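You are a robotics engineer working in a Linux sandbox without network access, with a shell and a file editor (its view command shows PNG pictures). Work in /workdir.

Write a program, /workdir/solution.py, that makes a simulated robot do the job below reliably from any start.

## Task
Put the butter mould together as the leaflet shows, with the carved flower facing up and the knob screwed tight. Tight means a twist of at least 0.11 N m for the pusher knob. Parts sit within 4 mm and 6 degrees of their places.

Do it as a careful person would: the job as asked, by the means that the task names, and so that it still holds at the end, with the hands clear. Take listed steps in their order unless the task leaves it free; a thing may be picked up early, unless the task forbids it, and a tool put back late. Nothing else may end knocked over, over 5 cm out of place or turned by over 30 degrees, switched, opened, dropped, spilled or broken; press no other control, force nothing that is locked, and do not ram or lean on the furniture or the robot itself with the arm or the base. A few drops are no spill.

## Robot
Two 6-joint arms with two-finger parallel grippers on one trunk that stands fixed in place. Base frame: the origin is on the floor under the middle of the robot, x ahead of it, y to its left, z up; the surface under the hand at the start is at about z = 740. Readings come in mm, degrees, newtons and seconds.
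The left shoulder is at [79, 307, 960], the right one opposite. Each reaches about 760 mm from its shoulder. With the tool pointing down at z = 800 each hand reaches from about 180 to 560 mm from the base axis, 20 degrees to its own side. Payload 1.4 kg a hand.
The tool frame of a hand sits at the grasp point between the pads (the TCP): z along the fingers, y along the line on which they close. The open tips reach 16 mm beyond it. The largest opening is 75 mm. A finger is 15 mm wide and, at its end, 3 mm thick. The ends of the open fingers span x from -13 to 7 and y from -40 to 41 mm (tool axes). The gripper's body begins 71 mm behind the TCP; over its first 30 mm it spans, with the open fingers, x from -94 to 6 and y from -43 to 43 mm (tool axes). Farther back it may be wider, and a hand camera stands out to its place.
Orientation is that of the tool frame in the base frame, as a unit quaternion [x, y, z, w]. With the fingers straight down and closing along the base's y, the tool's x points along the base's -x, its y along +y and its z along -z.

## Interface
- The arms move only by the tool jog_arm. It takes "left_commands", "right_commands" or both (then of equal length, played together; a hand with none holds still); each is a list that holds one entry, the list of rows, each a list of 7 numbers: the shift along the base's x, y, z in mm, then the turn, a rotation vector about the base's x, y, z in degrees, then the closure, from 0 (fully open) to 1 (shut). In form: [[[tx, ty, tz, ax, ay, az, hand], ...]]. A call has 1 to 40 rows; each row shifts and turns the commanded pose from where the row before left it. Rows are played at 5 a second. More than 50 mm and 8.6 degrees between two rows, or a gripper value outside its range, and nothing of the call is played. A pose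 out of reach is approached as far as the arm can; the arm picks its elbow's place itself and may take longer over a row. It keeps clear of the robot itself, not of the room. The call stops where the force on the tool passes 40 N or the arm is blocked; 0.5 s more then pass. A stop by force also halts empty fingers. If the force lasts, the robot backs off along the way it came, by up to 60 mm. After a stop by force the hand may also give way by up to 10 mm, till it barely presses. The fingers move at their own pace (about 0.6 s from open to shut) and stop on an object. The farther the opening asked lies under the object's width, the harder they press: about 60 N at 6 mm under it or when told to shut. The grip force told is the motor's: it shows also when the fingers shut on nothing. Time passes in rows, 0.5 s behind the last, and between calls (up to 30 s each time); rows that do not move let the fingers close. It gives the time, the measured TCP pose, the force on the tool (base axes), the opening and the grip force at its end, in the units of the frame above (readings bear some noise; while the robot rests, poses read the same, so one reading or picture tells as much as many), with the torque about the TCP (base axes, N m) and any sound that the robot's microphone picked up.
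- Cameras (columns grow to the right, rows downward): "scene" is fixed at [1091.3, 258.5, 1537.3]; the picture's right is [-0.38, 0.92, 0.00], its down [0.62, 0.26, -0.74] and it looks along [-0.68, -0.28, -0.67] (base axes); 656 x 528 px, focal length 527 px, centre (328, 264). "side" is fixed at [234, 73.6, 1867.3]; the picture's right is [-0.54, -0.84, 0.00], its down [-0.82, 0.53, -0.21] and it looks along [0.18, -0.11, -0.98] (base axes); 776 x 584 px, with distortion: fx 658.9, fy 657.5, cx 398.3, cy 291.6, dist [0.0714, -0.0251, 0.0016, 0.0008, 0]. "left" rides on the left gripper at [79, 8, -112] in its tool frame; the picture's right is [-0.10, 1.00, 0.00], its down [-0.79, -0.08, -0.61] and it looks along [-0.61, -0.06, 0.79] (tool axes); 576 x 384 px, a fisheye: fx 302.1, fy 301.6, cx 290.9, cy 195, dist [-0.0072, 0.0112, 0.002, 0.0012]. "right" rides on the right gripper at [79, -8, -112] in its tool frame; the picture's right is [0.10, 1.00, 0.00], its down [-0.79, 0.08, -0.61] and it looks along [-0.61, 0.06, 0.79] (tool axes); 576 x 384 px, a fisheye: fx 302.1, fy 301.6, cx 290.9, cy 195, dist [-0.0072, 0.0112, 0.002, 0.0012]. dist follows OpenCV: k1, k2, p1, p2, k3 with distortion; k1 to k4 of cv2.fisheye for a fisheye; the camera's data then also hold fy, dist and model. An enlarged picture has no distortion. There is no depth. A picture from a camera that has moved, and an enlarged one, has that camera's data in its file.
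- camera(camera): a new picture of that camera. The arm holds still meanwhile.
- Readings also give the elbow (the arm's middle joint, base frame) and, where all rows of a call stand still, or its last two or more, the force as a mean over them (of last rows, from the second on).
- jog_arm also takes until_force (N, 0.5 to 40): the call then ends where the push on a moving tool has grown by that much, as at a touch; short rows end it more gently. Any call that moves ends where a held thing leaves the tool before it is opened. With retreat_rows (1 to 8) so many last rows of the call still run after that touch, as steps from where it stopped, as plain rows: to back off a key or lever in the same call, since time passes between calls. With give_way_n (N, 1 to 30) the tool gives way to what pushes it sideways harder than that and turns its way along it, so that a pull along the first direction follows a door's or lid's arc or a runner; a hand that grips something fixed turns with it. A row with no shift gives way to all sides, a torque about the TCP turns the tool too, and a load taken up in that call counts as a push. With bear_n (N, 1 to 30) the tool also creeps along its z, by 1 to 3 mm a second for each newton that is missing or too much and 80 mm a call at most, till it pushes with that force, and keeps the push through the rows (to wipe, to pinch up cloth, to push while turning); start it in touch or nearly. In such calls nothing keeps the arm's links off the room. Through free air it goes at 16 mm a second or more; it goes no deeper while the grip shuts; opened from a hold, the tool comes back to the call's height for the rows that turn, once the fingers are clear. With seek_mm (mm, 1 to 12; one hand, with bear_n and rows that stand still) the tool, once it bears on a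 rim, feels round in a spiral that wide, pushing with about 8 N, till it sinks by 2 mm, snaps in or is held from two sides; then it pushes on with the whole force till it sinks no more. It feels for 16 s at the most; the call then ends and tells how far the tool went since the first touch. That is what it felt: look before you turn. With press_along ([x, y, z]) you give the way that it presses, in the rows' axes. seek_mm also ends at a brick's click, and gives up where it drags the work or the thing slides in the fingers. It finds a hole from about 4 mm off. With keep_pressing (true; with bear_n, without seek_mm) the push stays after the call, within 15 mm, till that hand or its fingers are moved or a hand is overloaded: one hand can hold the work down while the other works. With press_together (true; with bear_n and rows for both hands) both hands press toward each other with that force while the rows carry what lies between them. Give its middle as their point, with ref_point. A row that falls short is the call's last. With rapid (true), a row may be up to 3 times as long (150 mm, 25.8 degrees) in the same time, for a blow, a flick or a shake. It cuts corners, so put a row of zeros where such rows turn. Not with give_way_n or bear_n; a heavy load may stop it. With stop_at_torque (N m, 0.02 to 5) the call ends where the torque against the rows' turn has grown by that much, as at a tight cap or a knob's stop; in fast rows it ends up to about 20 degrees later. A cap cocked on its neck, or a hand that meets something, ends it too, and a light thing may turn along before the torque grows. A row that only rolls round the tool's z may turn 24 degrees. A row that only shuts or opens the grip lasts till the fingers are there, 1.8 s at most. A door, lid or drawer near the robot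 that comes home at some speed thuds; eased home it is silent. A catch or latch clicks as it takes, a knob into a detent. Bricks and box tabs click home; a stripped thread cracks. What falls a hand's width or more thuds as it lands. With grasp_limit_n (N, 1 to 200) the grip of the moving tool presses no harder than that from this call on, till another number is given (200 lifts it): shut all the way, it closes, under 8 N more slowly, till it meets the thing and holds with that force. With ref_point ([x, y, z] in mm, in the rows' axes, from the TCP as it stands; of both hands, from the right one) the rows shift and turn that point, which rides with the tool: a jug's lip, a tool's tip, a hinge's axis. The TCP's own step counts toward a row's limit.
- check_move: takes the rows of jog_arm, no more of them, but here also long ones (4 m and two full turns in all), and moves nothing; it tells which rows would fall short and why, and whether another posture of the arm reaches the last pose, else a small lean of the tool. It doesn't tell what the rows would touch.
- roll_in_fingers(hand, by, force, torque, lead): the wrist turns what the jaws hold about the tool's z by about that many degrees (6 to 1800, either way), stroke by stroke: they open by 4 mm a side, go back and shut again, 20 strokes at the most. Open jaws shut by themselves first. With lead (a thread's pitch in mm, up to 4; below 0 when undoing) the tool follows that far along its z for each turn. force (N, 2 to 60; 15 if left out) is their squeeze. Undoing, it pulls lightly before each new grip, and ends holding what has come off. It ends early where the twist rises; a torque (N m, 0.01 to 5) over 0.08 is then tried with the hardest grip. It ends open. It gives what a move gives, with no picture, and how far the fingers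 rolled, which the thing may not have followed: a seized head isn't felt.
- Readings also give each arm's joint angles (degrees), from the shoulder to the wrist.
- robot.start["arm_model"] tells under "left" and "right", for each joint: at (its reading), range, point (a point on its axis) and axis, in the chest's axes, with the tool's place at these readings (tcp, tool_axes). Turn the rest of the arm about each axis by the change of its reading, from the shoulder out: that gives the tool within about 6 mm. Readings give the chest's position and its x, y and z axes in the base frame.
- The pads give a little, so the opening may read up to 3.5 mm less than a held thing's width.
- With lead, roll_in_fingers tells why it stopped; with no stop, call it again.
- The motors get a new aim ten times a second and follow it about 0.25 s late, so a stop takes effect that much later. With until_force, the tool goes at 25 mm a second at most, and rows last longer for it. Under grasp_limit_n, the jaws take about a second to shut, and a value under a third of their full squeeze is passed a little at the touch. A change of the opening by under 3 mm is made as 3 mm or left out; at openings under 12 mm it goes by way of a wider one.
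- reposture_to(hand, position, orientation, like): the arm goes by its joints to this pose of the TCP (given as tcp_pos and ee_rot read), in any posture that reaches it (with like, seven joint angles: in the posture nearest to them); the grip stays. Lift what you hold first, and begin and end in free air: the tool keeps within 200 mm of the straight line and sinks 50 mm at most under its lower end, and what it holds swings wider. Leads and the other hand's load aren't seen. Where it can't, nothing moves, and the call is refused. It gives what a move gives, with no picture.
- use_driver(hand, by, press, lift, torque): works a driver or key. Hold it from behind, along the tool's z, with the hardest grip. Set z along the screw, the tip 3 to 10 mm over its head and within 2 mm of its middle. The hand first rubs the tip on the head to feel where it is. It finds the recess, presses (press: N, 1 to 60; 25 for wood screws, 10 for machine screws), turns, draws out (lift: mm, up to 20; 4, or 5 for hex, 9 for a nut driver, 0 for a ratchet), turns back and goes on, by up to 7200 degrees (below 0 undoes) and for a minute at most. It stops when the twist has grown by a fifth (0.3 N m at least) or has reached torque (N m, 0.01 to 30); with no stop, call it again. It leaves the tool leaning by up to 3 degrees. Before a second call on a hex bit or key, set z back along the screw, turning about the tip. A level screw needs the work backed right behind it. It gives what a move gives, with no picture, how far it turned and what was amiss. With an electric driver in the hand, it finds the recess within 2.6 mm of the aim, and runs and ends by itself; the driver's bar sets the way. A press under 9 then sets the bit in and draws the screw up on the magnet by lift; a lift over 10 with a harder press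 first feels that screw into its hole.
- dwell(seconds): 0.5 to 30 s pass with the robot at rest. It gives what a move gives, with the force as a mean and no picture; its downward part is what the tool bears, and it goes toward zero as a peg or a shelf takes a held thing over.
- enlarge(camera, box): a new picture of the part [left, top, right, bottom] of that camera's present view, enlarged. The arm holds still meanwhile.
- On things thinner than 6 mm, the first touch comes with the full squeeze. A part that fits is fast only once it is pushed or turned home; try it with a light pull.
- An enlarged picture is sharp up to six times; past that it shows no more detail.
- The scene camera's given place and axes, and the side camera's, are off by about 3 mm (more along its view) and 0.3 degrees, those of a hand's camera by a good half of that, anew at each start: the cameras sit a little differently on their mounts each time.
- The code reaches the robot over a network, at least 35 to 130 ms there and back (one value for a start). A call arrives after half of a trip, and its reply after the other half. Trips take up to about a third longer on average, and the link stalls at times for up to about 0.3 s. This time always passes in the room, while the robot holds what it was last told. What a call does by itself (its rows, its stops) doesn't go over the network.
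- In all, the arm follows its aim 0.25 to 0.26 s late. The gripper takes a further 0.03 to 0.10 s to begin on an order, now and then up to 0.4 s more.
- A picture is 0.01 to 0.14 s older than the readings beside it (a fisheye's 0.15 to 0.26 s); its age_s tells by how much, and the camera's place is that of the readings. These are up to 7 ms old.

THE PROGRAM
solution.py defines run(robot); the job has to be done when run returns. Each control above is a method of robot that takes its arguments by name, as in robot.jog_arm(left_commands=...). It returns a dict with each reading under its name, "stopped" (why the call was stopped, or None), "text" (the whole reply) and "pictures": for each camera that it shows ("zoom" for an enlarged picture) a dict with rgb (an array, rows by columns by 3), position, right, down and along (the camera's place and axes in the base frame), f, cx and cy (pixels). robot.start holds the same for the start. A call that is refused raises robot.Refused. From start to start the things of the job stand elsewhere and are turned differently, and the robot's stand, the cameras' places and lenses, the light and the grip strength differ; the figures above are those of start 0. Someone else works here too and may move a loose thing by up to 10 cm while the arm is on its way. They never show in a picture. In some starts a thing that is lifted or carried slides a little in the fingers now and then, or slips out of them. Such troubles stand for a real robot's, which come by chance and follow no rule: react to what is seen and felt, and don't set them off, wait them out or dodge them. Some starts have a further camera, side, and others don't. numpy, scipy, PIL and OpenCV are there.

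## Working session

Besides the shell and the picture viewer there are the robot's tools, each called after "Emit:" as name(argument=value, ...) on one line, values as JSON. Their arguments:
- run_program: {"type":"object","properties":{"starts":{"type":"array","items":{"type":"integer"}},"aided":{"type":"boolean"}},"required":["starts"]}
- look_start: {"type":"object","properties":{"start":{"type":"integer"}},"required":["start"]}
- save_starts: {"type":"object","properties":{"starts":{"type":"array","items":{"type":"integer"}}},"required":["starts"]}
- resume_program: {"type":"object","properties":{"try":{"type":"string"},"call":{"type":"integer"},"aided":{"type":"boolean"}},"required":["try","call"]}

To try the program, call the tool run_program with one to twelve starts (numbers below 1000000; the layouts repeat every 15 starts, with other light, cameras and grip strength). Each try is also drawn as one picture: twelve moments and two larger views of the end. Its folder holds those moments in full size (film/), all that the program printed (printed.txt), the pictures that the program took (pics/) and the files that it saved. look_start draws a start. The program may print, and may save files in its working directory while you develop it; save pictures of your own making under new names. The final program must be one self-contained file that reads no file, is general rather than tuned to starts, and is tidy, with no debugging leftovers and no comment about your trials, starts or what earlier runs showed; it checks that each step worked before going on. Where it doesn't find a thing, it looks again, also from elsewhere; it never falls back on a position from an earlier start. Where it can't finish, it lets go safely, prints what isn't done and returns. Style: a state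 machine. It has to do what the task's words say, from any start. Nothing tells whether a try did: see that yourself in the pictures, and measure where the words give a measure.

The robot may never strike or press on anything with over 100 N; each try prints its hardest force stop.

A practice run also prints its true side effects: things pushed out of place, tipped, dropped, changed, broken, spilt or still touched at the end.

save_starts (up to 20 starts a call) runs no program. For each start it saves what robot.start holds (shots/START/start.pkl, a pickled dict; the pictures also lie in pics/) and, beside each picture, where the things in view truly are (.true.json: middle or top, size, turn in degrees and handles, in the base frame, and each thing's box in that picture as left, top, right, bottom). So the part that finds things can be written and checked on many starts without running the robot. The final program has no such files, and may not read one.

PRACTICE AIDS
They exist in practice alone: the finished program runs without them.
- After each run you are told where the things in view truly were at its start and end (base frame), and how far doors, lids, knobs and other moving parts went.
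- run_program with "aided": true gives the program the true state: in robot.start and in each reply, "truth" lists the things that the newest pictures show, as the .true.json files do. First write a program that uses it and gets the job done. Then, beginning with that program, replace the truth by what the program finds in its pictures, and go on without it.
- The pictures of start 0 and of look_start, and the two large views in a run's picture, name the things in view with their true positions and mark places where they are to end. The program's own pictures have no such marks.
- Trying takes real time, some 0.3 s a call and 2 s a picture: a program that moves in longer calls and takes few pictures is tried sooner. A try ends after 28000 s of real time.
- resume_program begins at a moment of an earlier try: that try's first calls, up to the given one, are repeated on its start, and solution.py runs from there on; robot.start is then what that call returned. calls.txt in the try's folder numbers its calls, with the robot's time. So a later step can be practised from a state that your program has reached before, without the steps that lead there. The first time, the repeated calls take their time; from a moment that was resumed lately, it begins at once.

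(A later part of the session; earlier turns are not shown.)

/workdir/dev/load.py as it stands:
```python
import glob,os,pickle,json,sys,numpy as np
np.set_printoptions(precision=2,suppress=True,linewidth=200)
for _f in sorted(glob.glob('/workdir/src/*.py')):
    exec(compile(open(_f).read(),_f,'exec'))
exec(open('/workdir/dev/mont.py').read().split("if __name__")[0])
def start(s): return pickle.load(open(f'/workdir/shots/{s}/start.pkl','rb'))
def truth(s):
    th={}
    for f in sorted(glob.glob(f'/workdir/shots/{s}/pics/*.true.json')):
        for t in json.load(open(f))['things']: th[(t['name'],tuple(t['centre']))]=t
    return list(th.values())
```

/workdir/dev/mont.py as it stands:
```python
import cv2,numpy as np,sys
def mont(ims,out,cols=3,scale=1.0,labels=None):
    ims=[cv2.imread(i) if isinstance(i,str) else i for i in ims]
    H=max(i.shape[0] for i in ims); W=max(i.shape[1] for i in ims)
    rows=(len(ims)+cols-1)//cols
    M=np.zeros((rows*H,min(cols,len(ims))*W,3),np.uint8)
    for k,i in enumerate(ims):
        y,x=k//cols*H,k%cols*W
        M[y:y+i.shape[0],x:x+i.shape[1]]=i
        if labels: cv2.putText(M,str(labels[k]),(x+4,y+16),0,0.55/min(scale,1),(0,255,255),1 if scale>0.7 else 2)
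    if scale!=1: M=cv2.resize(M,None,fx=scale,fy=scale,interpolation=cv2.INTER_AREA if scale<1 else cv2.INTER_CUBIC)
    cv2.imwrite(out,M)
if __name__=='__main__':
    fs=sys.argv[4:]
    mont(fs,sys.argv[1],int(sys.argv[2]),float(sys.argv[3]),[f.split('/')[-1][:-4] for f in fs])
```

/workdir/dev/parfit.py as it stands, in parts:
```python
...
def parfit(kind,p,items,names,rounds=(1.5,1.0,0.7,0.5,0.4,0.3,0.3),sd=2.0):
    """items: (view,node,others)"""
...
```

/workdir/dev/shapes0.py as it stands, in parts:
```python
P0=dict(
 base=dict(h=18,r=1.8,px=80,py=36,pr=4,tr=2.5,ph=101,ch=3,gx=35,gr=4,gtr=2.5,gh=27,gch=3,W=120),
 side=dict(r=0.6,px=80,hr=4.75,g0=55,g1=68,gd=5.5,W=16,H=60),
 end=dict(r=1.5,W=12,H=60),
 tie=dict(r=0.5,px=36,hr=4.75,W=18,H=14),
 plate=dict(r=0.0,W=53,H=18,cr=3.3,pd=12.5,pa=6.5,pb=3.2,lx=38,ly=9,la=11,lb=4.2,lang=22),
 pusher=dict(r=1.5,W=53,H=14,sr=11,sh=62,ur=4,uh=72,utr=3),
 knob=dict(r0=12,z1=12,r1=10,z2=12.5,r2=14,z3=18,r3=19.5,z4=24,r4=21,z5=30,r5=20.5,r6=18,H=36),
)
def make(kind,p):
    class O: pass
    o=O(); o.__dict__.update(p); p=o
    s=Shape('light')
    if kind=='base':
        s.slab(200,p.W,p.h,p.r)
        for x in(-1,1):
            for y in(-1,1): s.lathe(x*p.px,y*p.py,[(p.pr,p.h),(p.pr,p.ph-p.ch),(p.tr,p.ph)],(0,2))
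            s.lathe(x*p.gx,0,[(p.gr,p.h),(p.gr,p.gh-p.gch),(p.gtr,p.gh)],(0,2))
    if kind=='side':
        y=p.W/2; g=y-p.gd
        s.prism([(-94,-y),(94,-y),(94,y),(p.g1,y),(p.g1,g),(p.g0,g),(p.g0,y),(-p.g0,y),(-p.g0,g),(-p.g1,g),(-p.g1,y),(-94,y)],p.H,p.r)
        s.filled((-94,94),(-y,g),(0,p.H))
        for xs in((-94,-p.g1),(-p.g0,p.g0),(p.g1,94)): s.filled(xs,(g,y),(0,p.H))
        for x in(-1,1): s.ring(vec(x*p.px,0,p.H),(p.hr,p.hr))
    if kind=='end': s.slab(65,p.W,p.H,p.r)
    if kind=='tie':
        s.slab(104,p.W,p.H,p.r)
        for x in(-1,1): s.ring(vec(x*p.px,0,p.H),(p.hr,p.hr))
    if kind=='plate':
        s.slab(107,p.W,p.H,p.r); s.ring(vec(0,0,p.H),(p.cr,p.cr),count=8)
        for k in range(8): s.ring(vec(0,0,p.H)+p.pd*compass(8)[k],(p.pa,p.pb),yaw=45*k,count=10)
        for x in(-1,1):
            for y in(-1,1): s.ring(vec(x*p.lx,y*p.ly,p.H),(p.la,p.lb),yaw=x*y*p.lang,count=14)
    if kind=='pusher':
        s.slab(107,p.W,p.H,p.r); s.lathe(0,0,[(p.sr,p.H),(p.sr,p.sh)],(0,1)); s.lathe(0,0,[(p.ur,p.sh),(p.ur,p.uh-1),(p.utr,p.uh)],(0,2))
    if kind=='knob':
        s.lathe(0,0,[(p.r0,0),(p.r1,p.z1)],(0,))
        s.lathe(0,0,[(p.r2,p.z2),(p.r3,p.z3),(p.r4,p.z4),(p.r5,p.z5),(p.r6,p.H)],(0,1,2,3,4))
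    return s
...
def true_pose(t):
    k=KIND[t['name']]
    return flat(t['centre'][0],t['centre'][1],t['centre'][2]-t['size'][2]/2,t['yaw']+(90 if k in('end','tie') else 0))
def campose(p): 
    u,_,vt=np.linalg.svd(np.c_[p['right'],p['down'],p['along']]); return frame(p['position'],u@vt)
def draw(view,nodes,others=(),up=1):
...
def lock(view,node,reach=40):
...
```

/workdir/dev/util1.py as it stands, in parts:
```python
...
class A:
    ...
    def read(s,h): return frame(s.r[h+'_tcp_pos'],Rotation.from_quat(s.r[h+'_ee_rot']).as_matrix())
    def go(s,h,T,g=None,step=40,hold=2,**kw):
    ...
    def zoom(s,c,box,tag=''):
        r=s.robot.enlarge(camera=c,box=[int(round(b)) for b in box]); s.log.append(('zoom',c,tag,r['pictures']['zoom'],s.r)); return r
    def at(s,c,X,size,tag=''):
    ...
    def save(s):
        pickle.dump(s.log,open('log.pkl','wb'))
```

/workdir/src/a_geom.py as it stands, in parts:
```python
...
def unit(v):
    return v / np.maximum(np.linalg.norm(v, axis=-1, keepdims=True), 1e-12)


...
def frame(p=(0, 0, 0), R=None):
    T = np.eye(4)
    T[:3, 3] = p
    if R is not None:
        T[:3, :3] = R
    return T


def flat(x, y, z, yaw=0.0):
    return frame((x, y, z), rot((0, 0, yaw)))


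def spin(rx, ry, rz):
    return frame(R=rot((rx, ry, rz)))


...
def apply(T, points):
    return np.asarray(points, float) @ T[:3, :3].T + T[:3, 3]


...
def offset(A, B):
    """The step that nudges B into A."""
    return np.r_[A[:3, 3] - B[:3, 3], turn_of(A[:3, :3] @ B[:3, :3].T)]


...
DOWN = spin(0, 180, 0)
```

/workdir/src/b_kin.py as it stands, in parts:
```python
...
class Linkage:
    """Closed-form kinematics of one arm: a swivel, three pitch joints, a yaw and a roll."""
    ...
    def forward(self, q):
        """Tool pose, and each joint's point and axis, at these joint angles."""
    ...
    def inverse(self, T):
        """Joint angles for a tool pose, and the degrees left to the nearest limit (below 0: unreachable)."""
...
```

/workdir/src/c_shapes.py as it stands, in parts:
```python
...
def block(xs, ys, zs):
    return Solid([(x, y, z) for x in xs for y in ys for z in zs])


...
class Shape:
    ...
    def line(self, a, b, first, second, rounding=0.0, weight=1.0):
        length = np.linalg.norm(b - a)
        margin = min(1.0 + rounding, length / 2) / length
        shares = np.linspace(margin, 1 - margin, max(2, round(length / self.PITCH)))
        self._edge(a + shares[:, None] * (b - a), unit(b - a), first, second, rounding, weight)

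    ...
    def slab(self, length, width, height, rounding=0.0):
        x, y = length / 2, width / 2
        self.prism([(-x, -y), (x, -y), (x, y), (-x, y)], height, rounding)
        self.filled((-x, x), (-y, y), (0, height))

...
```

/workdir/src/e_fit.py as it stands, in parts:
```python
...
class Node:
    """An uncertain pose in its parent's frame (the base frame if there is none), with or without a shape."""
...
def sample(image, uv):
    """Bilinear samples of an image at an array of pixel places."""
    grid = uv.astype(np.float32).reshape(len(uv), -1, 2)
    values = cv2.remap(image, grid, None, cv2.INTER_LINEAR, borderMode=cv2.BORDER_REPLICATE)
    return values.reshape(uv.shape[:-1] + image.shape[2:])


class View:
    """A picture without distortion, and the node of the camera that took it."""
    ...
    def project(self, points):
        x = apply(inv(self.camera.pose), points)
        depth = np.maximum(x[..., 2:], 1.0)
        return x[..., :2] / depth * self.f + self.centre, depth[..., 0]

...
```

```bash
cd /workdir; cat > tmp/k.py <<'EOF'
exec(open('dev/load.py').read())
cal=pickle.load(open('tmp/cal.pkl','rb')); st=pickle.load(open('runs/005_start1/log.pkl','rb'))[0][1]
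L=Linkage(st['arm_model']['right'],frame(st['chest position']))
def basis(T):
    q=L.inverse(T)[0]; _,P,A=L.forward(q); p=T[:3,3]
    J=np.c_[np.radians(np.cross(A,p-P)),A].T
    R=T[:3,:3]; tool=np.block([[R,np.zeros((3,3))],[np.zeros((3,3)),R]])
    W=np.eye(6); W[:3,3:]=np.radians(np.cross(np.eye(3),p-[422,-126,760])).T
    tip=apply(T,(-44,0,-100))
    g=np.array([np.cross(tip-P[k],[0,0,-1])@A[k]/300 for k in range(6)])
    return J,tool,W,J*g
B=[basis(a) for a,b in cal]; y=np.concatenate([offset(b,a) for a,b in cal]); w=np.tile([1/.5]*3+[1/.15]*3,len(cal))
for name,use in(('joints',[0]),('joints+tool',[0,1]),('j+t+world',[0,1,2]),('all',[0,1,2,3])):
    sd=np.concatenate([[np.ones(6)*3,np.array([10,10,10,.3,.3,.3]),np.array([1,1,1,.05,.05,.5]),np.ones(6)][k] for k in use])
    X=np.vstack([np.hstack([b[k] for k in use]) for b in B])
    th=np.linalg.solve((X*w[:,None]**2).T@X+np.diag(1/sd**2),(X*w[:,None]**2).T@y)
    r=(y-X@th).reshape(-1,6); print(name,r.std(0),np.median(abs(r),0)); print(th.reshape(-1,6))
print(r)
EOF
python3 tmp/k.py
```

```text
joints [1.4  2.14 1.41 0.18 0.18 0.2 ] [0.82 1.51 0.7  0.09 0.12 0.11]
[[-0.1   1.21 -1.34  2.16  1.22  0.19]]
joints+tool [0.88 1.4  1.48 0.18 0.18 0.2 ] [0.59 1.09 0.89 0.09 0.13 0.13]
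[[-0.09  1.59 -1.37  1.77  1.23  0.19]
 [ 2.19  0.51 -2.31 -0.04  0.04  0.  ]]
j+t+world [0.62 0.76 0.88 0.18 0.17 0.19] [0.36 0.67 0.64 0.12 0.1  0.13]
[[-0.14  0.21  0.34  1.51  1.1   0.44]
 [ 2.31  0.57 -3.66 -0.02 -0.02  0.  ]
 [ 6.37  2.87 -1.87 -0.14 -0.07  0.3 ]]
all [0.52 0.79 0.84 0.15 0.12 0.19] [0.41 0.72 0.64 0.09 0.11 0.12]
[[-0.14  0.84 -0.55  1.44  1.12  0.46]
 [ 2.39  0.61 -1.49 -0.05 -0.02  0.  ]
 [ 5.46  2.42  0.33 -0.15 -0.05  0.31]
 [ 0.   -0.42  0.81  1.43  1.03 -0.  ]]
[[-0.12  0.8  -0.55  0.02  0.12  0.08]
 [ 0.44 -1.6  -0.31  0.01  0.06 -0.24]
 [-0.47 -0.04 -0.73  0.17 -0.06  0.12]
 [ 0.53 -0.89  1.11 -0.06  0.13 -0.14]
 [ 0.41 -0.31  0.42  0.1  -0.1  -0.27]
 [ 0.21 -0.72  0.93  0.03  0.11  0.02]
 [ 0.62  0.55  1.22  0.13 -0.    0.06]
 [-0.06 -0.64 -0.64  0.01 -0.06  0.22]
 [-0.21  1.02 -1.02 -0.26 -0.26  0.2 ]
 [-0.21  0.24 -0.58  0.11  0.02 -0.38]
 [-0.33  0.45 -0.32 -0.09 -0.15 -0.11]
 [ 1.01 -0.45 -0.97 -0.3   0.18 -0.08]
 [-0.33  0.78 -0.17  0.    0.04  0.09]
 [ 0.31  1.16  0.87  0.18  0.17  0.33]
 [-0.46 -0.19 -0.02  0.14  0.03 -0.05]
 [-0.11 -0.8   0.08 -0.08  0.12 -0.09]
 [-0.45 -0.32  1.14 -0.01  0.06 -0.15]
 [-1.13  1.31  0.42  0.02 -0.16  0.05]
 [ 0.09  1.13  1.1   0.25 -0.12  0.36]
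 [ 1.05 -0.82  0.03 -0.06 -0.14 -0.18]
 [ 0.57 -0.06 -1.95 -0.35 -0.11  0.12]]
```

```bash
cd /workdir; cat src/a_geom.py src/b_kin.py dev/util1.py - > solution.py <<'EOF'
def tool(p,yaw,pitch=0,roll=0): return flat(*p,yaw)@spin(roll,-pitch,0)@DOWN
def jgo(a,h,T,**kw):
    L=a.L[h]; q0=L.inverse(a.cmd[h])[0]; q1=L.inverse(T)[0]
    n=int(np.abs(q1-q0).max()/25)+1
    for k in range(1,n+1): a.go(h,L.forward(q0+(q1-q0)*k/n)[0],hold=3 if k==n else 0,**kw)
def run(robot):
    a=A(robot); rng=np.random.default_rng(1)
    C=np.array(robot.start['pictures']['scene']['position'])
    a.go('left',tool((200,560,1000),50))
    for axis,sg in((1,1),(0,-1),(1,-1)):
        best=None
        for k in range(3000):
            p=rng.uniform((300,-350,950),(560,-50,1030)); d=unit(p-C)*sg
            u=unit(np.cross(d,rng.normal(size=3)))
            R=np.c_[np.cross(d,u),d,u] if axis==1 else np.c_[d,np.cross(u,d),u]
            T=frame(p,R); room=a.L['right'].inverse(T)[1]; sc=min(room,15)-10*R[2,2]
            if room>4 and(best is None or sc>best[0]): best=(sc,T)
        if best is None: continue
        T=best[1]; jgo(a,'right',T)
        a.at('scene',apply(T,(-30,0,-50)),260,'grip'); a.at('scene',apply(T,(-15,0,-15)),120,'grip')
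        a.go('right',T,g=0.8,hold=4); a.at('scene',apply(T,(-15,0,-15)),120,'grip'); a.zoom('right',[150,160,426,200],'shut'); a.g['right']=0
    jgo(a,'right',tool((350,-350,980),0))
    for p,yaw,pit,X,size,tag in [((500,-480,850),-30,45,(537,-519,767),90,'knob'),((420,-470,850),-20,45,(537,-519,767),90,'knob'),((450,-480,900),-20,10,(537,-519,767),90,'knob')]:
        jgo(a,'right',tool(p,yaw,pit)); a.at('right',X,size,tag)
    jgo(a,'right',tool((350,-350,980),0))
    for t in robot.start['truth'][:10]:
        a.at('scene',t['centre'],max(t['size'])*1.35+30,t['name'])
    a.save()
EOF
```

```text
(no output)
```

Emit:
run_program(starts=[0], aided=true)

```text
start 0: the program ran to its end; ended at 52 s after 57 calls; force stops 0; side effects: none; picture: runs/006_start0/film.png
truly, at the start (base frame, mm): butter mould base middle [426.0, -87.0, 790.0], turned -133.0 degrees; carved flower plate middle [424.0, 118.0, 758.0], turned -163.0 degrees; grooved side board middle [507.0, 285.0, 779.0], turned -2.0 degrees; end board middle [381.0, -304.0, 779.0], turned -87.0 degrees; tie bar middle [593.0, -54.0, 747.0], turned 1.0 degrees; grooved side board middle [541.0, 215.0, 779.0], turned -171.0 degrees; end board middle [385.0, -374.0, 779.0], turned -87.0 degrees; tie bar middle [510.0, -361.0, 756.0], turned -94.0 degrees; butter pusher middle [292.0, -460.0, 781.0], turned 128.0 degrees; pusher knob middle [537.0, -519.0, 767.0], turned 47.0 degrees; mould fittings board middle [477.0, -398.0, 750.0], turned -87.0 degrees; yellow t-shirt middle [571.0, 518.0, 772.0], its own corners (two of the hem, then the upper outer ends) [[575.0, 439.0, 741.0], [567.0, 511.0, 741.0], [669.0, 567.0, 741.0], [494.0, 463.0, 741.0]], the middle of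 its top edge [593.0, 602.0, 745.0], 21% lying open; mould parts board middle [520.0, 215.0, 744.0], turned -90.0 degrees
truly, at the end (base frame, mm): butter mould base middle [426.0, -87.0, 790.0], turned -133.0 degrees; carved flower plate middle [424.0, 118.0, 758.0], turned -163.0 degrees; grooved side board middle [507.0, 285.0, 779.0], turned -2.0 degrees; end board middle [381.0, -304.0, 779.0], turned -87.0 degrees; tie bar middle [593.0, -54.0, 747.0], turned 1.0 degrees; grooved side board middle [541.0, 215.0, 779.0], turned -171.0 degrees; end board middle [385.0, -374.0, 779.0], turned -87.0 degrees; tie bar middle [510.0, -361.0, 756.0], turned -94.0 degrees; butter pusher middle [292.0, -460.0, 781.0], turned 128.0 degrees; pusher knob middle [537.0, -519.0, 767.0], turned 47.0 degrees; mould fittings board middle [477.0, -398.0, 750.0], turned -87.0 degrees; yellow t-shirt middle [571.0, 518.0, 772.0], its own corners (two of the hem, then the upper outer ends) [[575.0, 439.0, 741.0], [567.0, 511.0, 741.0], [669.0, 567.0, 741.0], [494.0, 463.0, 741.0]], the middle of its top edge [593.0, 602.0, 745.0], 21% lying open
truly, parts that move: citrus press lever turns from 80 (shut) to 0 (open) degrees: 80 at the start, 80 to 80 on the way, 80 at the end
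r [-1.5  0.5 -0.1 -0.1  0.1 -0. ] F [-0.7, -2.0, -1.7] None 14.4
go right [ 303.4 -253.5 1011.5] err [ 1.2  0.1  1.1 -0.1 -0.8  0.3] F [-1.3, 0.7, -0.8] None 74.9
go right [ 287.1 -269.7  997.9] err [ 0.5 -0.9  0.  -0.2 -0.4  0.3] F [1.6, 0.2, -0.1] None 74.9
go right [ 272.6 -276.5  989.7] err [ 0.8 -0.9  0.2 -0.4 -0.3 -0. ] F [1.8, -0.4, 0.8] None 74.9
go right [ 264.4 -277.3  987. ] err [ 0.9 -0.6 -0.3 -0.6 -0.4  0.1] F [0.4, 0.8, 1.8] None 74.9
go right [ 265.  -276.9  988.7] err [ 0.8 -0.8 -0.3 -0.4 -0.4  0.3] F [-1.2, 0.9, -1.0] None 74.9
go right [ 274.3 -280.7  992.9] err [ 0.5  0.  -0.9 -0.5 -0.2  0.5] F [1.3, 0.0, 1.5] None 74.9
go right [ 289.2 -292.9  997.2] err [-0.9 -1.6 -0.1 -0.6 -0.4  0.4] F [-1.1, 0.1, -0.1] None 74.9
go right [ 304.9 -315.6  999.1] err [-0.7 -0.4 -0.7 -0.5 -0.   0.4] F [-1.1, 1.4, -0.8] None 74.9
go right [ 315.8 -347.6  997. ] err [-0.5 -0.4  0.  -0.4  0.1  0.5] F [-0.8, 1.5, -1.2] None 74.9
go right [ 315.8 -347.6  997. ] err [-0.9 -0.6  0.4 -0.3  0.4  0.3] F [-0.4, 1.5, -0.4] None 14.8
go right [ 319.4 -339.9 1006.6] err [-0.8 -0.   0.   0.6  0.4 -0.4] F [0.1, -0.5, -0.4] None 74.5
go right [ 321.4 -339.6 1011.6] err [-1.5  1.3  0.1  0.4  0.6 -0.3] F [-1.4, 1.0, -1.9] None 74.5
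go right [ 326.8 -347.9 1015.2] err [-1.   0.9  0.5  0.5  0.4 -0.3] F [-0.5, 0.5, -1.6] None 74.5
go right [ 326.8 -347.9 1015.2] err [-0.5  0.2  0.6  0.3  0.3 -0.1] F [1.8, -1.4, 1.6] None 14.8
go right [ 335.2 -348.8  994.2] err [ 0.8 -0.2  0.9  0.2 -0.4 -0.2] F [-4.2, 1.7, -2.6] None 74.9
go right [ 350.  -350.1  980. ] err [ 0.7  0.4  0.7  0.5 -0.3 -0.5] F [-3.8, 0.5, -1.5] None 74.9
go right [ 402.1 -378.4  932.5] err [-2.2 -0.3  0.7 -0.   0.   0.4] F [1.8, -0.3, 1.3] None 74.9
go right [ 445.5 -410.7  894.5] err [-1.7  0.3  0.7  0.1 -0.   0.6] F [-4.2, 0.7, -0.5] None 74.9
go right [ 478.5 -445.2  866.8] err [-0.9  2.6  1.9  0.   0.   0.4] F [0.6, 0.6, 1.1] None 74.9
go right [ 500.  -480.1  850.1] err [-0.6  2.8  1.1  0.1  0.1  0.3] F [0.4, 0.2, 2.0] None 74.9
go right [ 420.  -470.1  850.1] err [ 0.1  2.  -0.5  0.3  0.3 -0.5] F [1.2, -0.7, -1.0] None 74.9
go right [ 443.7 -480.4  858.2] err [ 0.3  0.3  1.3 -0.2 -0.3 -0.3] F [-4.8, 1.9, -0.1] None 74.9
go right [ 453.8 -483.6  875.2] err [-0.1  0.3  1.5 -0.3 -0.2 -0. ] F [-5.7, 2.2, 0.4] None 74.9
go right [ 450.  -480.1  900. ] err [ 0.6 -0.9  2.  -0.2 -0.3 -0. ] F [-4.9, 1.2, 0.1] None 74.9
go right [ 350.  -350.1  980. ] err [ 0.7 -1.4 -0.3  0.1 -0.3 -0.2] F [4.4, -0.9, 2.4] None 74.9
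```

```bash
cd /workdir; cat > tmp/k.py <<'EOF'
exec(open('dev/load.py').read()); exec(open('dev/shapes0.py').read())
log=pickle.load(open('runs/006_start0/log.pkl','rb'))
Z=[e for e in log if e[0]=='zoom']
print([(i,e[1],e[2][:8],round(e[3]['f'])) for i,e in enumerate(Z)])
ims=[]
for i in (0,4,8):
    e=Z[i]; T=frame(e[4]['right_tcp_pos'],Rotation.from_quat(e[4]['right_ee_rot']).as_matrix())
    v=View(e[3],Node(campose(e[3]),[1]*6))
    a,z=np.meshgrid(np.arange(-120,120,0.4),np.arange(-150,40,0.4))
    P=np.stack([a,0*a,z],-1) if i!=4 else np.stack([0*a,a,z],-1)
    im=sample(v.rgb,v.project(apply(T,P))[0]); im=(255*(im/255)**0.55).astype(np.uint8)[...,::-1].copy()
    for x in range(-120,120,20): cv2.line(im,(int((x+120)/.4),0),(int((x+120)/.4),999),(0,255,255) if x==0 else (90,160,90),1); cv2.putText(im,str(x),(int((x+120)/.4),470),0,.4,(0,0,255))
    for x in range(-140,40,20): cv2.line(im,(0,int((x+150)/.4)),(999,int((x+150)/.4)),(0,255,255) if x==0 else (90,160,90),1); cv2.putText(im,str(x),(0,int((x+150)/.4)),0,.4,(0,0,255))
    ims.append(im)
ims+=[e[3]['rgb'][:475,:,::-1] for e in Z if e[2]=='knob']
mont(ims,'tmp/a.png',3,1)
EOF
python3 tmp/k.py
```

```text
[(0, 'scene', 'grip', 2522), (1, 'scene', 'grip', 5484), (2, 'scene', 'grip', 5484), (3, 'right', 'shut', 582), (4, 'scene', 'grip', 2720), (5, 'scene', 'grip', 5855), (6, 'scene', 'grip', 5855), (7, 'right', 'shut', 582), (8, 'scene', 'grip', 2578), (9, 'scene', 'grip', 5663), (10, 'scene', 'grip', 5663), (11, 'right', 'shut', 582), (12, 'right', 'knob', 1260), (13, 'right', 'knob', 1742), (14, 'right', 'knob', 1896), (15, 'scene', 'butter m', 2303), (16, 'scene', 'carved f', 3838), (17, 'scene', 'grooved ', 2081), (18, 'scene', 'end boar', 6397), (19, 'scene', 'tie bar', 3715), (20, 'scene', 'grooved ',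 2081), (21, 'scene', 'end boar', 6518), (22, 'scene', 'tie bar', 4265), (23, 'scene', 'butter p', 4732), (24, 'scene', 'pusher k', 8426)]
```

View /workdir/tmp/a.png

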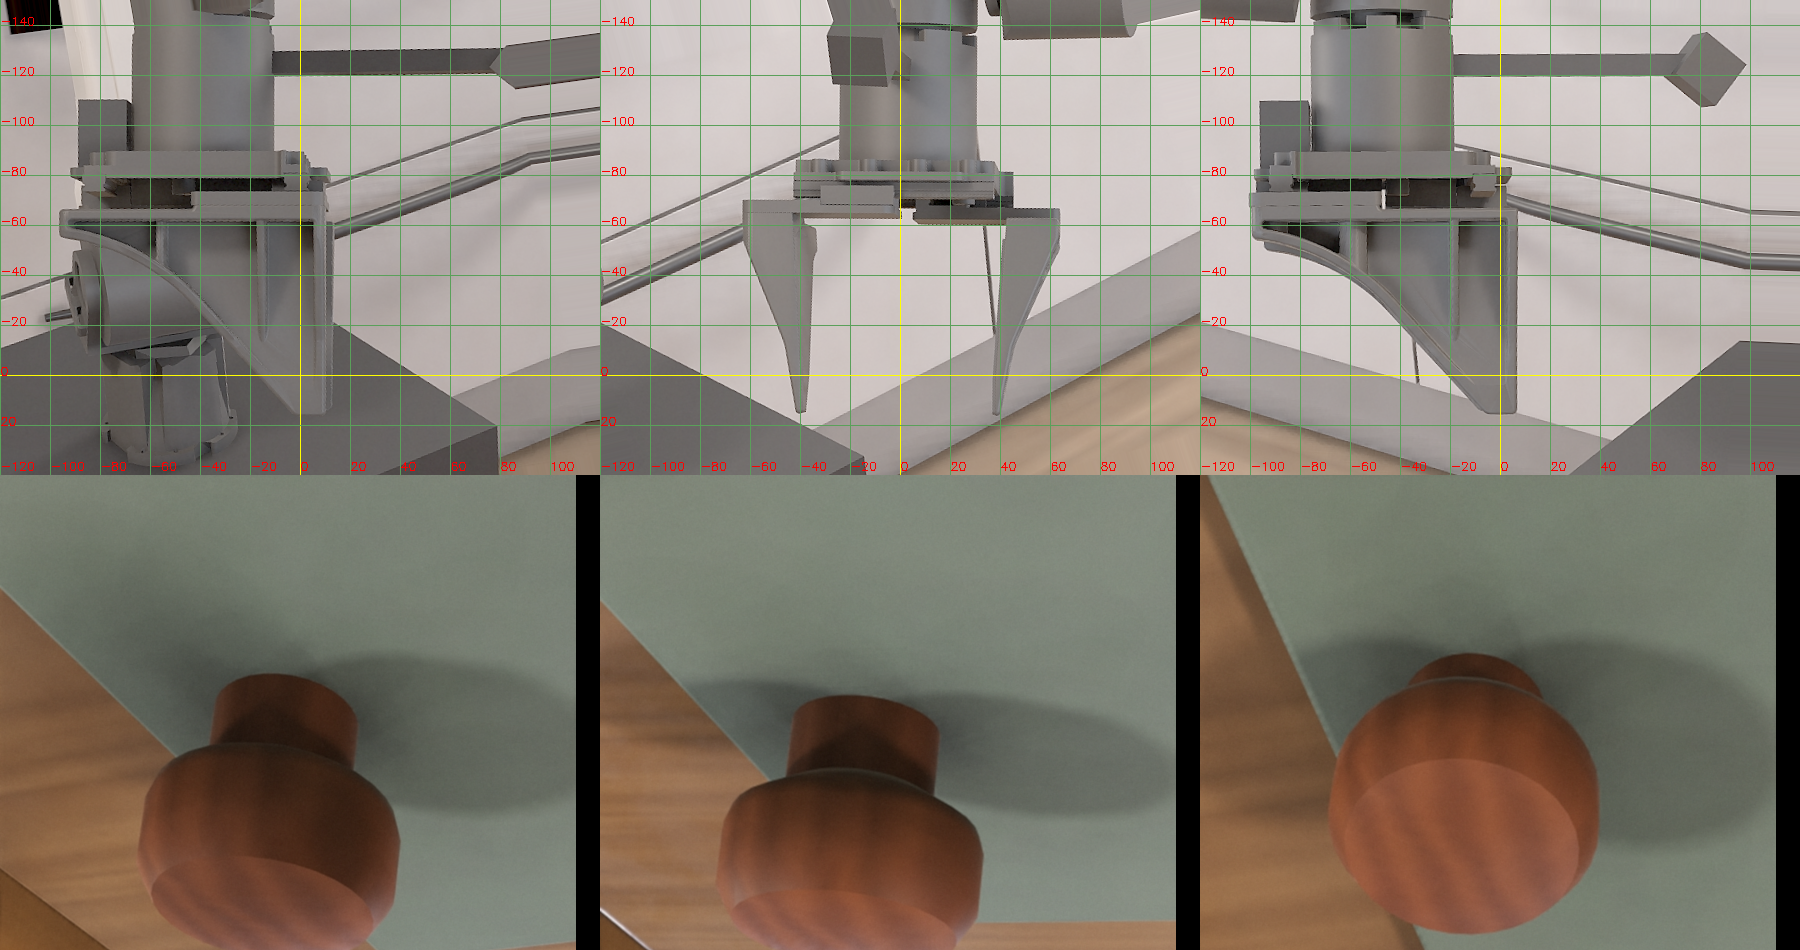

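```bash
cd /workdir; python3 - <<'EOF'
s=open('dev/shapes0.py').read()
s=s.replace("s.slab(200,p.W,p.h,p.r)","s.slab(p.L,p.W,p.h,p.r)").replace("gch=3,W=120)","gch=3,W=120,L=200)")
s=s.replace("knob=dict(r0=12,z1=12,r1=10,z2=12.5,r2=14,z3=18,r3=19.5,z4=24,r4=21,z5=30,r5=20.5,r6=18,H=36)","knob=dict(r0=11,z1=14,r1=11,z2=14.1,r2=11.1,z3=17,r3=19,z4=22,r4=21,z5=31,r5=21,r6=18,H=36)")
s=s.replace("(p.r6,p.H)],(0,1,2,3,4))","(p.r6,p.H)],(4,))")
open('dev/shapes0.py','w').write(s)
EOF
cat > tmp/k.py <<'EOF'
exec(open('dev/load.py').read()); exec(open('dev/shapes0.py').read()); exec(open('dev/parfit.py').read())
D={}
for r,f in((1,'runs/005_start1'),(0,'runs/006_start0')):
    log=pickle.load(open(f+'/log.pkl','rb')); D[r]=([e for e in log if e[0]=='zoom'],log[0][1]['truth'])
P0['base'].update(r=0,L=199.2,W=119.2,gh=26,ph=100.6)
sets=dict(knob=[(1,18,9),(1,19,9),(1,34,9),(1,35,9),(0,12,9),(0,13,9),(0,14,9),(0,24,9)],base=[(1,0,0),(1,1,0),(0,15,0)]+[(1,i,-1) for i in [25,28]+list(range(44,63))])
ims=[]
for k,l in sets.items():
    items=[]
    for r,i,j in l:
        Z,th=D[r]; T=true_pose(th[j]) if j>=0 else flat(422,-126,740,1)
        v=View(Z[i][3],Node(campose(Z[i][3]),[1]*6)); n=Node(T,[1]*6,shape=make(k,P0[k]))
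        s=lock(v,n,12*v.f/1100 if Z[i][1] in('scene','side') else 0.1*v.f)
        if s>0.35: items.append((v,n,()));v.i=i
        else: print('skip',k,i,s)
    parfit(k,P0[k],items,[a for a in P0[k] if a not in('H','px','z1','z2','r2') and (k,a)!=('base','r')])
    if k=='knob': ims+=[draw(v,[n]) for v,n,o in items[3:6]]
mont(ims,'tmp/a.png',3,0.8)
EOF
python3 tmp/k.py
```

```text
knob r0=12.55(0.09) r1=12.57(0.20) z3=16.74(0.49) r3=20.57(0.22) z4=21.12(0.38) r4=22.09(0.10) z5=30.73(0.22) r5=22.13(0.10) r6=18.98(0.05) [0.83, 0.88, 0.83, 0.83, 0.77, 0.64, 0.78, 0.92]
base h=17.93(0.08) py=36.00(0.01) pr=4.00(0.01) tr=2.60(0.01) ph=100.48(0.10) ch=1.71(0.18) gx=35.05(0.02) gr=4.33(0.04) gtr=2.52(0.02) gh=26.11(0.09) gch=3.00(2.00) W=119.37(0.03) L=199.30(0.04) [0.74, 0.78, 0.8, 0.66, 0.73, 0.7, 0.72, 0.75, 0.65, 0.66, 0.65, 0.63, 0.71, 0.58, 0.61, 0.71, 0.72, 0.65, 0.57, 0.72, 0.68, 0.71, 0.72, 0.66]
```

View /workdir/tmp/a.png

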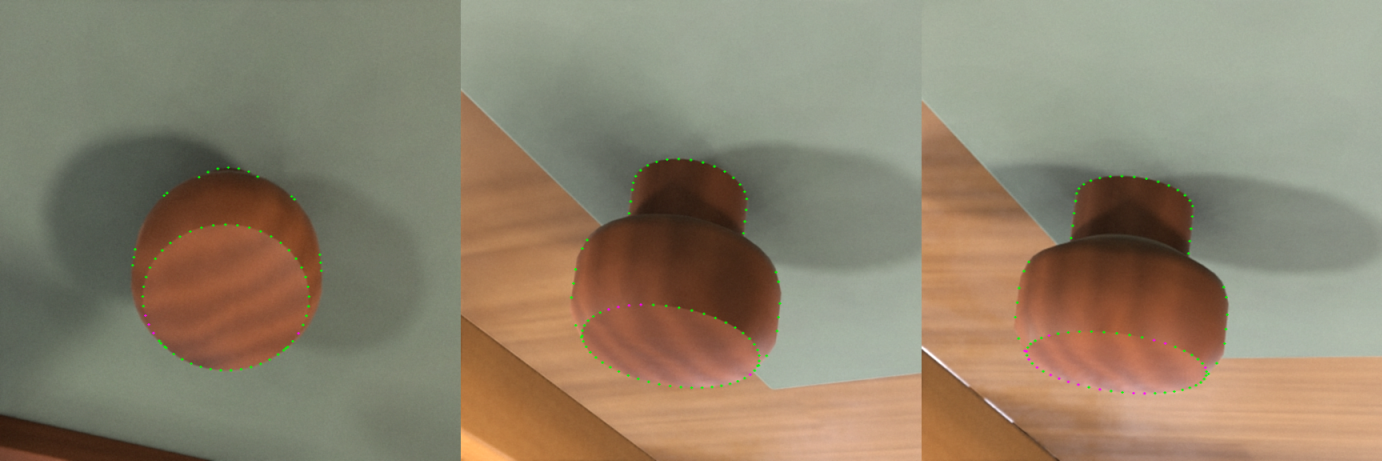

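```bash
cd /workdir; cat > tmp/k.py <<'EOF'
exec(open('dev/load.py').read()); exec(open('dev/shapes0.py').read())
log=pickle.load(open('runs/003_start1/log.pkl','rb')); st=start(1)
L=Linkage(st['arm_model']['right'],frame(st['chest position']))
prev=None
for e in [e for e in log if e[0]=='go' and e[1]=='right'][:32]:
    qc=L.inverse(frame(e[2],e[3]))[0]; q=np.array(e[4]['right_joint angles'])[[0,1,3,4,5,6]]
    if prev is not None: print(qc-prev[0],q-prev[1],qc-q)
    prev=qc,q
for f in('runs/005_start1','runs/006_start0'):
  log=pickle.load(open(f+'/log.pkl','rb')); st=log[0][1]
  for h in('right','left'):
    L=Linkage(st['arm_model'][h],frame(st['chest position'])); prev=None; rows=[]
    for e in [e for e in log if e[0]=='go' and e[1]==h]:
        qc=L.inverse(e[2])[0]; q=np.array(e[3][h+'_joint angles'])[[0,1,3,4,5,6]]
        if prev is not None: rows.append(np.where(abs(qc-prev)>2,np.sign(qc-prev),np.nan)*np.array([np.ones(6),qc-q]))
        prev=qc
    if len(rows)>3:
        r=np.array(rows); print(f,h,'lag',np.nanmean(r[:,1],0),'sd',np.nanstd(r[:,1],0),'bias',np.nanmean(r[:,1]*r[:,0],0))
EOF
python3 tmp/k.py
```

```text
[-0.06  0.2  -0.29  0.09  0.   -0.06] [-0.1  0.1 -0.2  0.   0.  -0.1] [-0.27  0.1  -0.19  0.09  0.1   0.03]
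[-0.06  0.2  -0.29  0.09  0.   -0.06] [-0.1  0.2 -0.3  0.1  0.   0. ] [-0.23  0.09 -0.18  0.08  0.1  -0.03]
[-0.06  0.2  -0.29  0.09  0.   -0.06] [-0.1  0.2 -0.4  0.   0.   0. ] [-0.19  0.09 -0.07  0.18  0.1  -0.09]
[-0.06  0.2  -0.29  0.09  0.   -0.06] [-0.1  0.2 -0.2  0.   0.   0. ] [-0.16  0.09 -0.15  0.27  0.1  -0.16]
[-0.06  0.2  -0.29  0.09  0.   -0.06] [-0.1  0.4 -0.6  0.2  0.   0. ] [-0.12 -0.12  0.16  0.16  0.1  -0.22]
[ 0.06 -0.2   0.29 -0.09  0.    0.06] [ 0.  -0.1  0.   0.   0.   0. ] [-0.06 -0.21  0.45  0.07  0.1  -0.16]
[ 0.06 -0.2   0.29 -0.09  0.    0.06] [0.1 0.  0.2 0.  0.  0. ] [-0.09 -0.41  0.53 -0.02  0.1  -0.09]
[ 0.06 -0.2   0.29 -0.09  0.    0.06] [ 0.  -0.3  0.6  0.   0.   0. ] [-0.03 -0.31  0.22 -0.12  0.1  -0.03]
[ 0.06 -0.2   0.29 -0.09  0.    0.06] [ 0.1 -0.1  0.1  0.   0.   0. ] [-0.07 -0.4   0.41 -0.21  0.1   0.03]
[ 0.06 -0.2   0.29 -0.09  0.    0.06] [ 0.  -0.2  0.2  0.   0.   0. ] [-0.   -0.4   0.49 -0.3   0.1   0.1 ]
[ 0.06 -0.19  0.28 -0.09  0.    0.06] [ 0.1 -0.3  0.6 -0.1  0.   0. ] [-0.04 -0.29  0.18 -0.29  0.1   0.16]
[-0.19  0.59 -0.86  0.27  0.   -0.19] [-0.1  0.2 -0.7  0.   0.   0. ] [-0.13  0.09  0.02 -0.02  0.1  -0.03]
[-0.19  0.59 -0.87  0.28  0.   -0.19] [-0.2  0.6 -0.9  0.2  0.   0. ] [-0.12  0.08  0.06  0.06  0.1  -0.22]
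[ 0.19 -0.59  0.87 -0.28  0.    0.19] [ 0.1 -0.4  0.7  0.   0.   0. ] [-0.03 -0.11  0.22 -0.22  0.1  -0.03]
[ 0.19 -0.59  0.86 -0.27  0.    0.19] [ 0.2 -0.4  0.6 -0.1  0.   0. ] [-0.04 -0.29  0.48 -0.39  0.1   0.16]
[ 0.14  0.09 -0.13  0.04  0.    0.14] [0.1 0.  0.2 0.  0.  0.1] [ 0.   -0.2   0.14 -0.34  0.1   0.2 ]
[ 0.14  0.09 -0.14  0.04  0.    0.14] [0.1 0.  0.  0.  0.  0. ] [ 0.04 -0.11  0.01 -0.3   0.1   0.34]
[ 0.14  0.09 -0.14  0.04  0.    0.14] [ 0.2  0.  -0.2  0.   0.   0.2] [-0.02 -0.01  0.07 -0.26  0.1   0.28]
[ 0.14  0.09 -0.14  0.04  0.    0.14] [ 0.1  0.1 -0.2  0.   0.   0.2] [ 0.01 -0.02  0.14 -0.22  0.1   0.21]
[ 0.14  0.09 -0.14  0.04  0.    0.14] [ 0.2  0.1 -0.1 -0.1  0.   0.1] [-0.05 -0.03  0.1  -0.07  0.1   0.25]
[-0.14 -0.09  0.14 -0.04  0.   -0.14] [-0.1  0.   0.   0.   0.   0. ] [-0.09 -0.12  0.24 -0.12  0.1   0.11]
[-0.14 -0.09  0.14 -0.04  0.   -0.14] [-0.2 -0.1  0.1  0.1  0.   0. ] [-0.02 -0.11  0.27 -0.26  0.1  -0.02]
[-0.14 -0.09  0.14 -0.04  0.   -0.14] [0.1 0.  0.  0.  0.  0. ] [-0.26 -0.21  0.41 -0.3   0.1  -0.16]
[-0.14 -0.09  0.14 -0.04  0.   -0.14] [-0.2  0.   0.3 -0.1  0.   0. ] [-0.2  -0.3   0.24 -0.24  0.1  -0.3 ]
[-0.14 -0.09  0.13 -0.04  0.   -0.14] [-0.1  0.   0.1  0.   0.   0. ] [-0.24 -0.39  0.28 -0.29  0.1  -0.44]
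[-0.14 -0.09  0.13 -0.04  0.   -0.14] [-0.1 -0.1  0.   0.   0.  -0.1] [-0.27 -0.38  0.41 -0.33  0.1  -0.47]
[ 0.41  0.28 -0.4   0.13  0.    0.41] [ 0.2  0.1 -0.2  0.   0.   0.1] [-0.06 -0.21  0.21 -0.2   0.1  -0.16]
[ 0.41  0.28 -0.41  0.13  0.    0.41] [ 0.4  0.1 -0.3  0.   0.   0.1] [-0.05 -0.03  0.1  -0.07  0.1   0.15]
[-0.41 -0.28  0.41 -0.13  0.   -0.41] [-0.3 -0.1  0.2  0.   0.  -0.1] [-0.16 -0.21  0.31 -0.2   0.1  -0.16]
[-0.41 -0.28  0.4  -0.13  0.   -0.41] [-0.4 -0.3  0.6 -0.1  0.  -0.1] [-0.17 -0.18  0.11 -0.23  0.1  -0.47]
[ 0.   -0.05 -0.16  0.21  0.    0.  ] [-0.1  0.   0.   0.1  0.1  0. ] [-0.07 -0.24 -0.05 -0.12  0.   -0.47]
runs/005_start1 right lag [ 0.07  0.07 -0.06  0.11  0.17  0.42] sd [0.2  0.57 0.84 0.47 0.2  0.17] bias [ 0.14 -0.46  0.56 -0.18  0.03  0.07]
runs/005_start1 left lag [-0.01  0.08 -0.17 -0.13   nan  0.1 ] sd [0.25 0.17 0.36 0.31  nan 0.33] bias [-0.1   0.08 -0.26  0.3    nan -0.13]
runs/006_start0 right lag [ 0.11  0.2  -0.04  0.27  0.26  0.31] sd [0.16 0.2  0.21 0.16 0.16 0.26] bias [ 0.    0.19 -0.08 -0.1  -0.15  0.06]/workdir/tmp/k.py:18: RuntimeWarning: Mean of empty slice
  r=np.array(rows); print(f,h,'lag',np.nanmean(r[:,1],0),'sd',np.nanstd(r[:,1],0),'bias',np.nanmean(r[:,1]*r[:,0],0))
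numpy/lib/_nanfunctions_impl.py:2015: RuntimeWarning: Degrees of freedom <= 0 for slice.
  var = nanvar(a, axis=axis, dtype=dtype, out=out, ddof=ddof,
```

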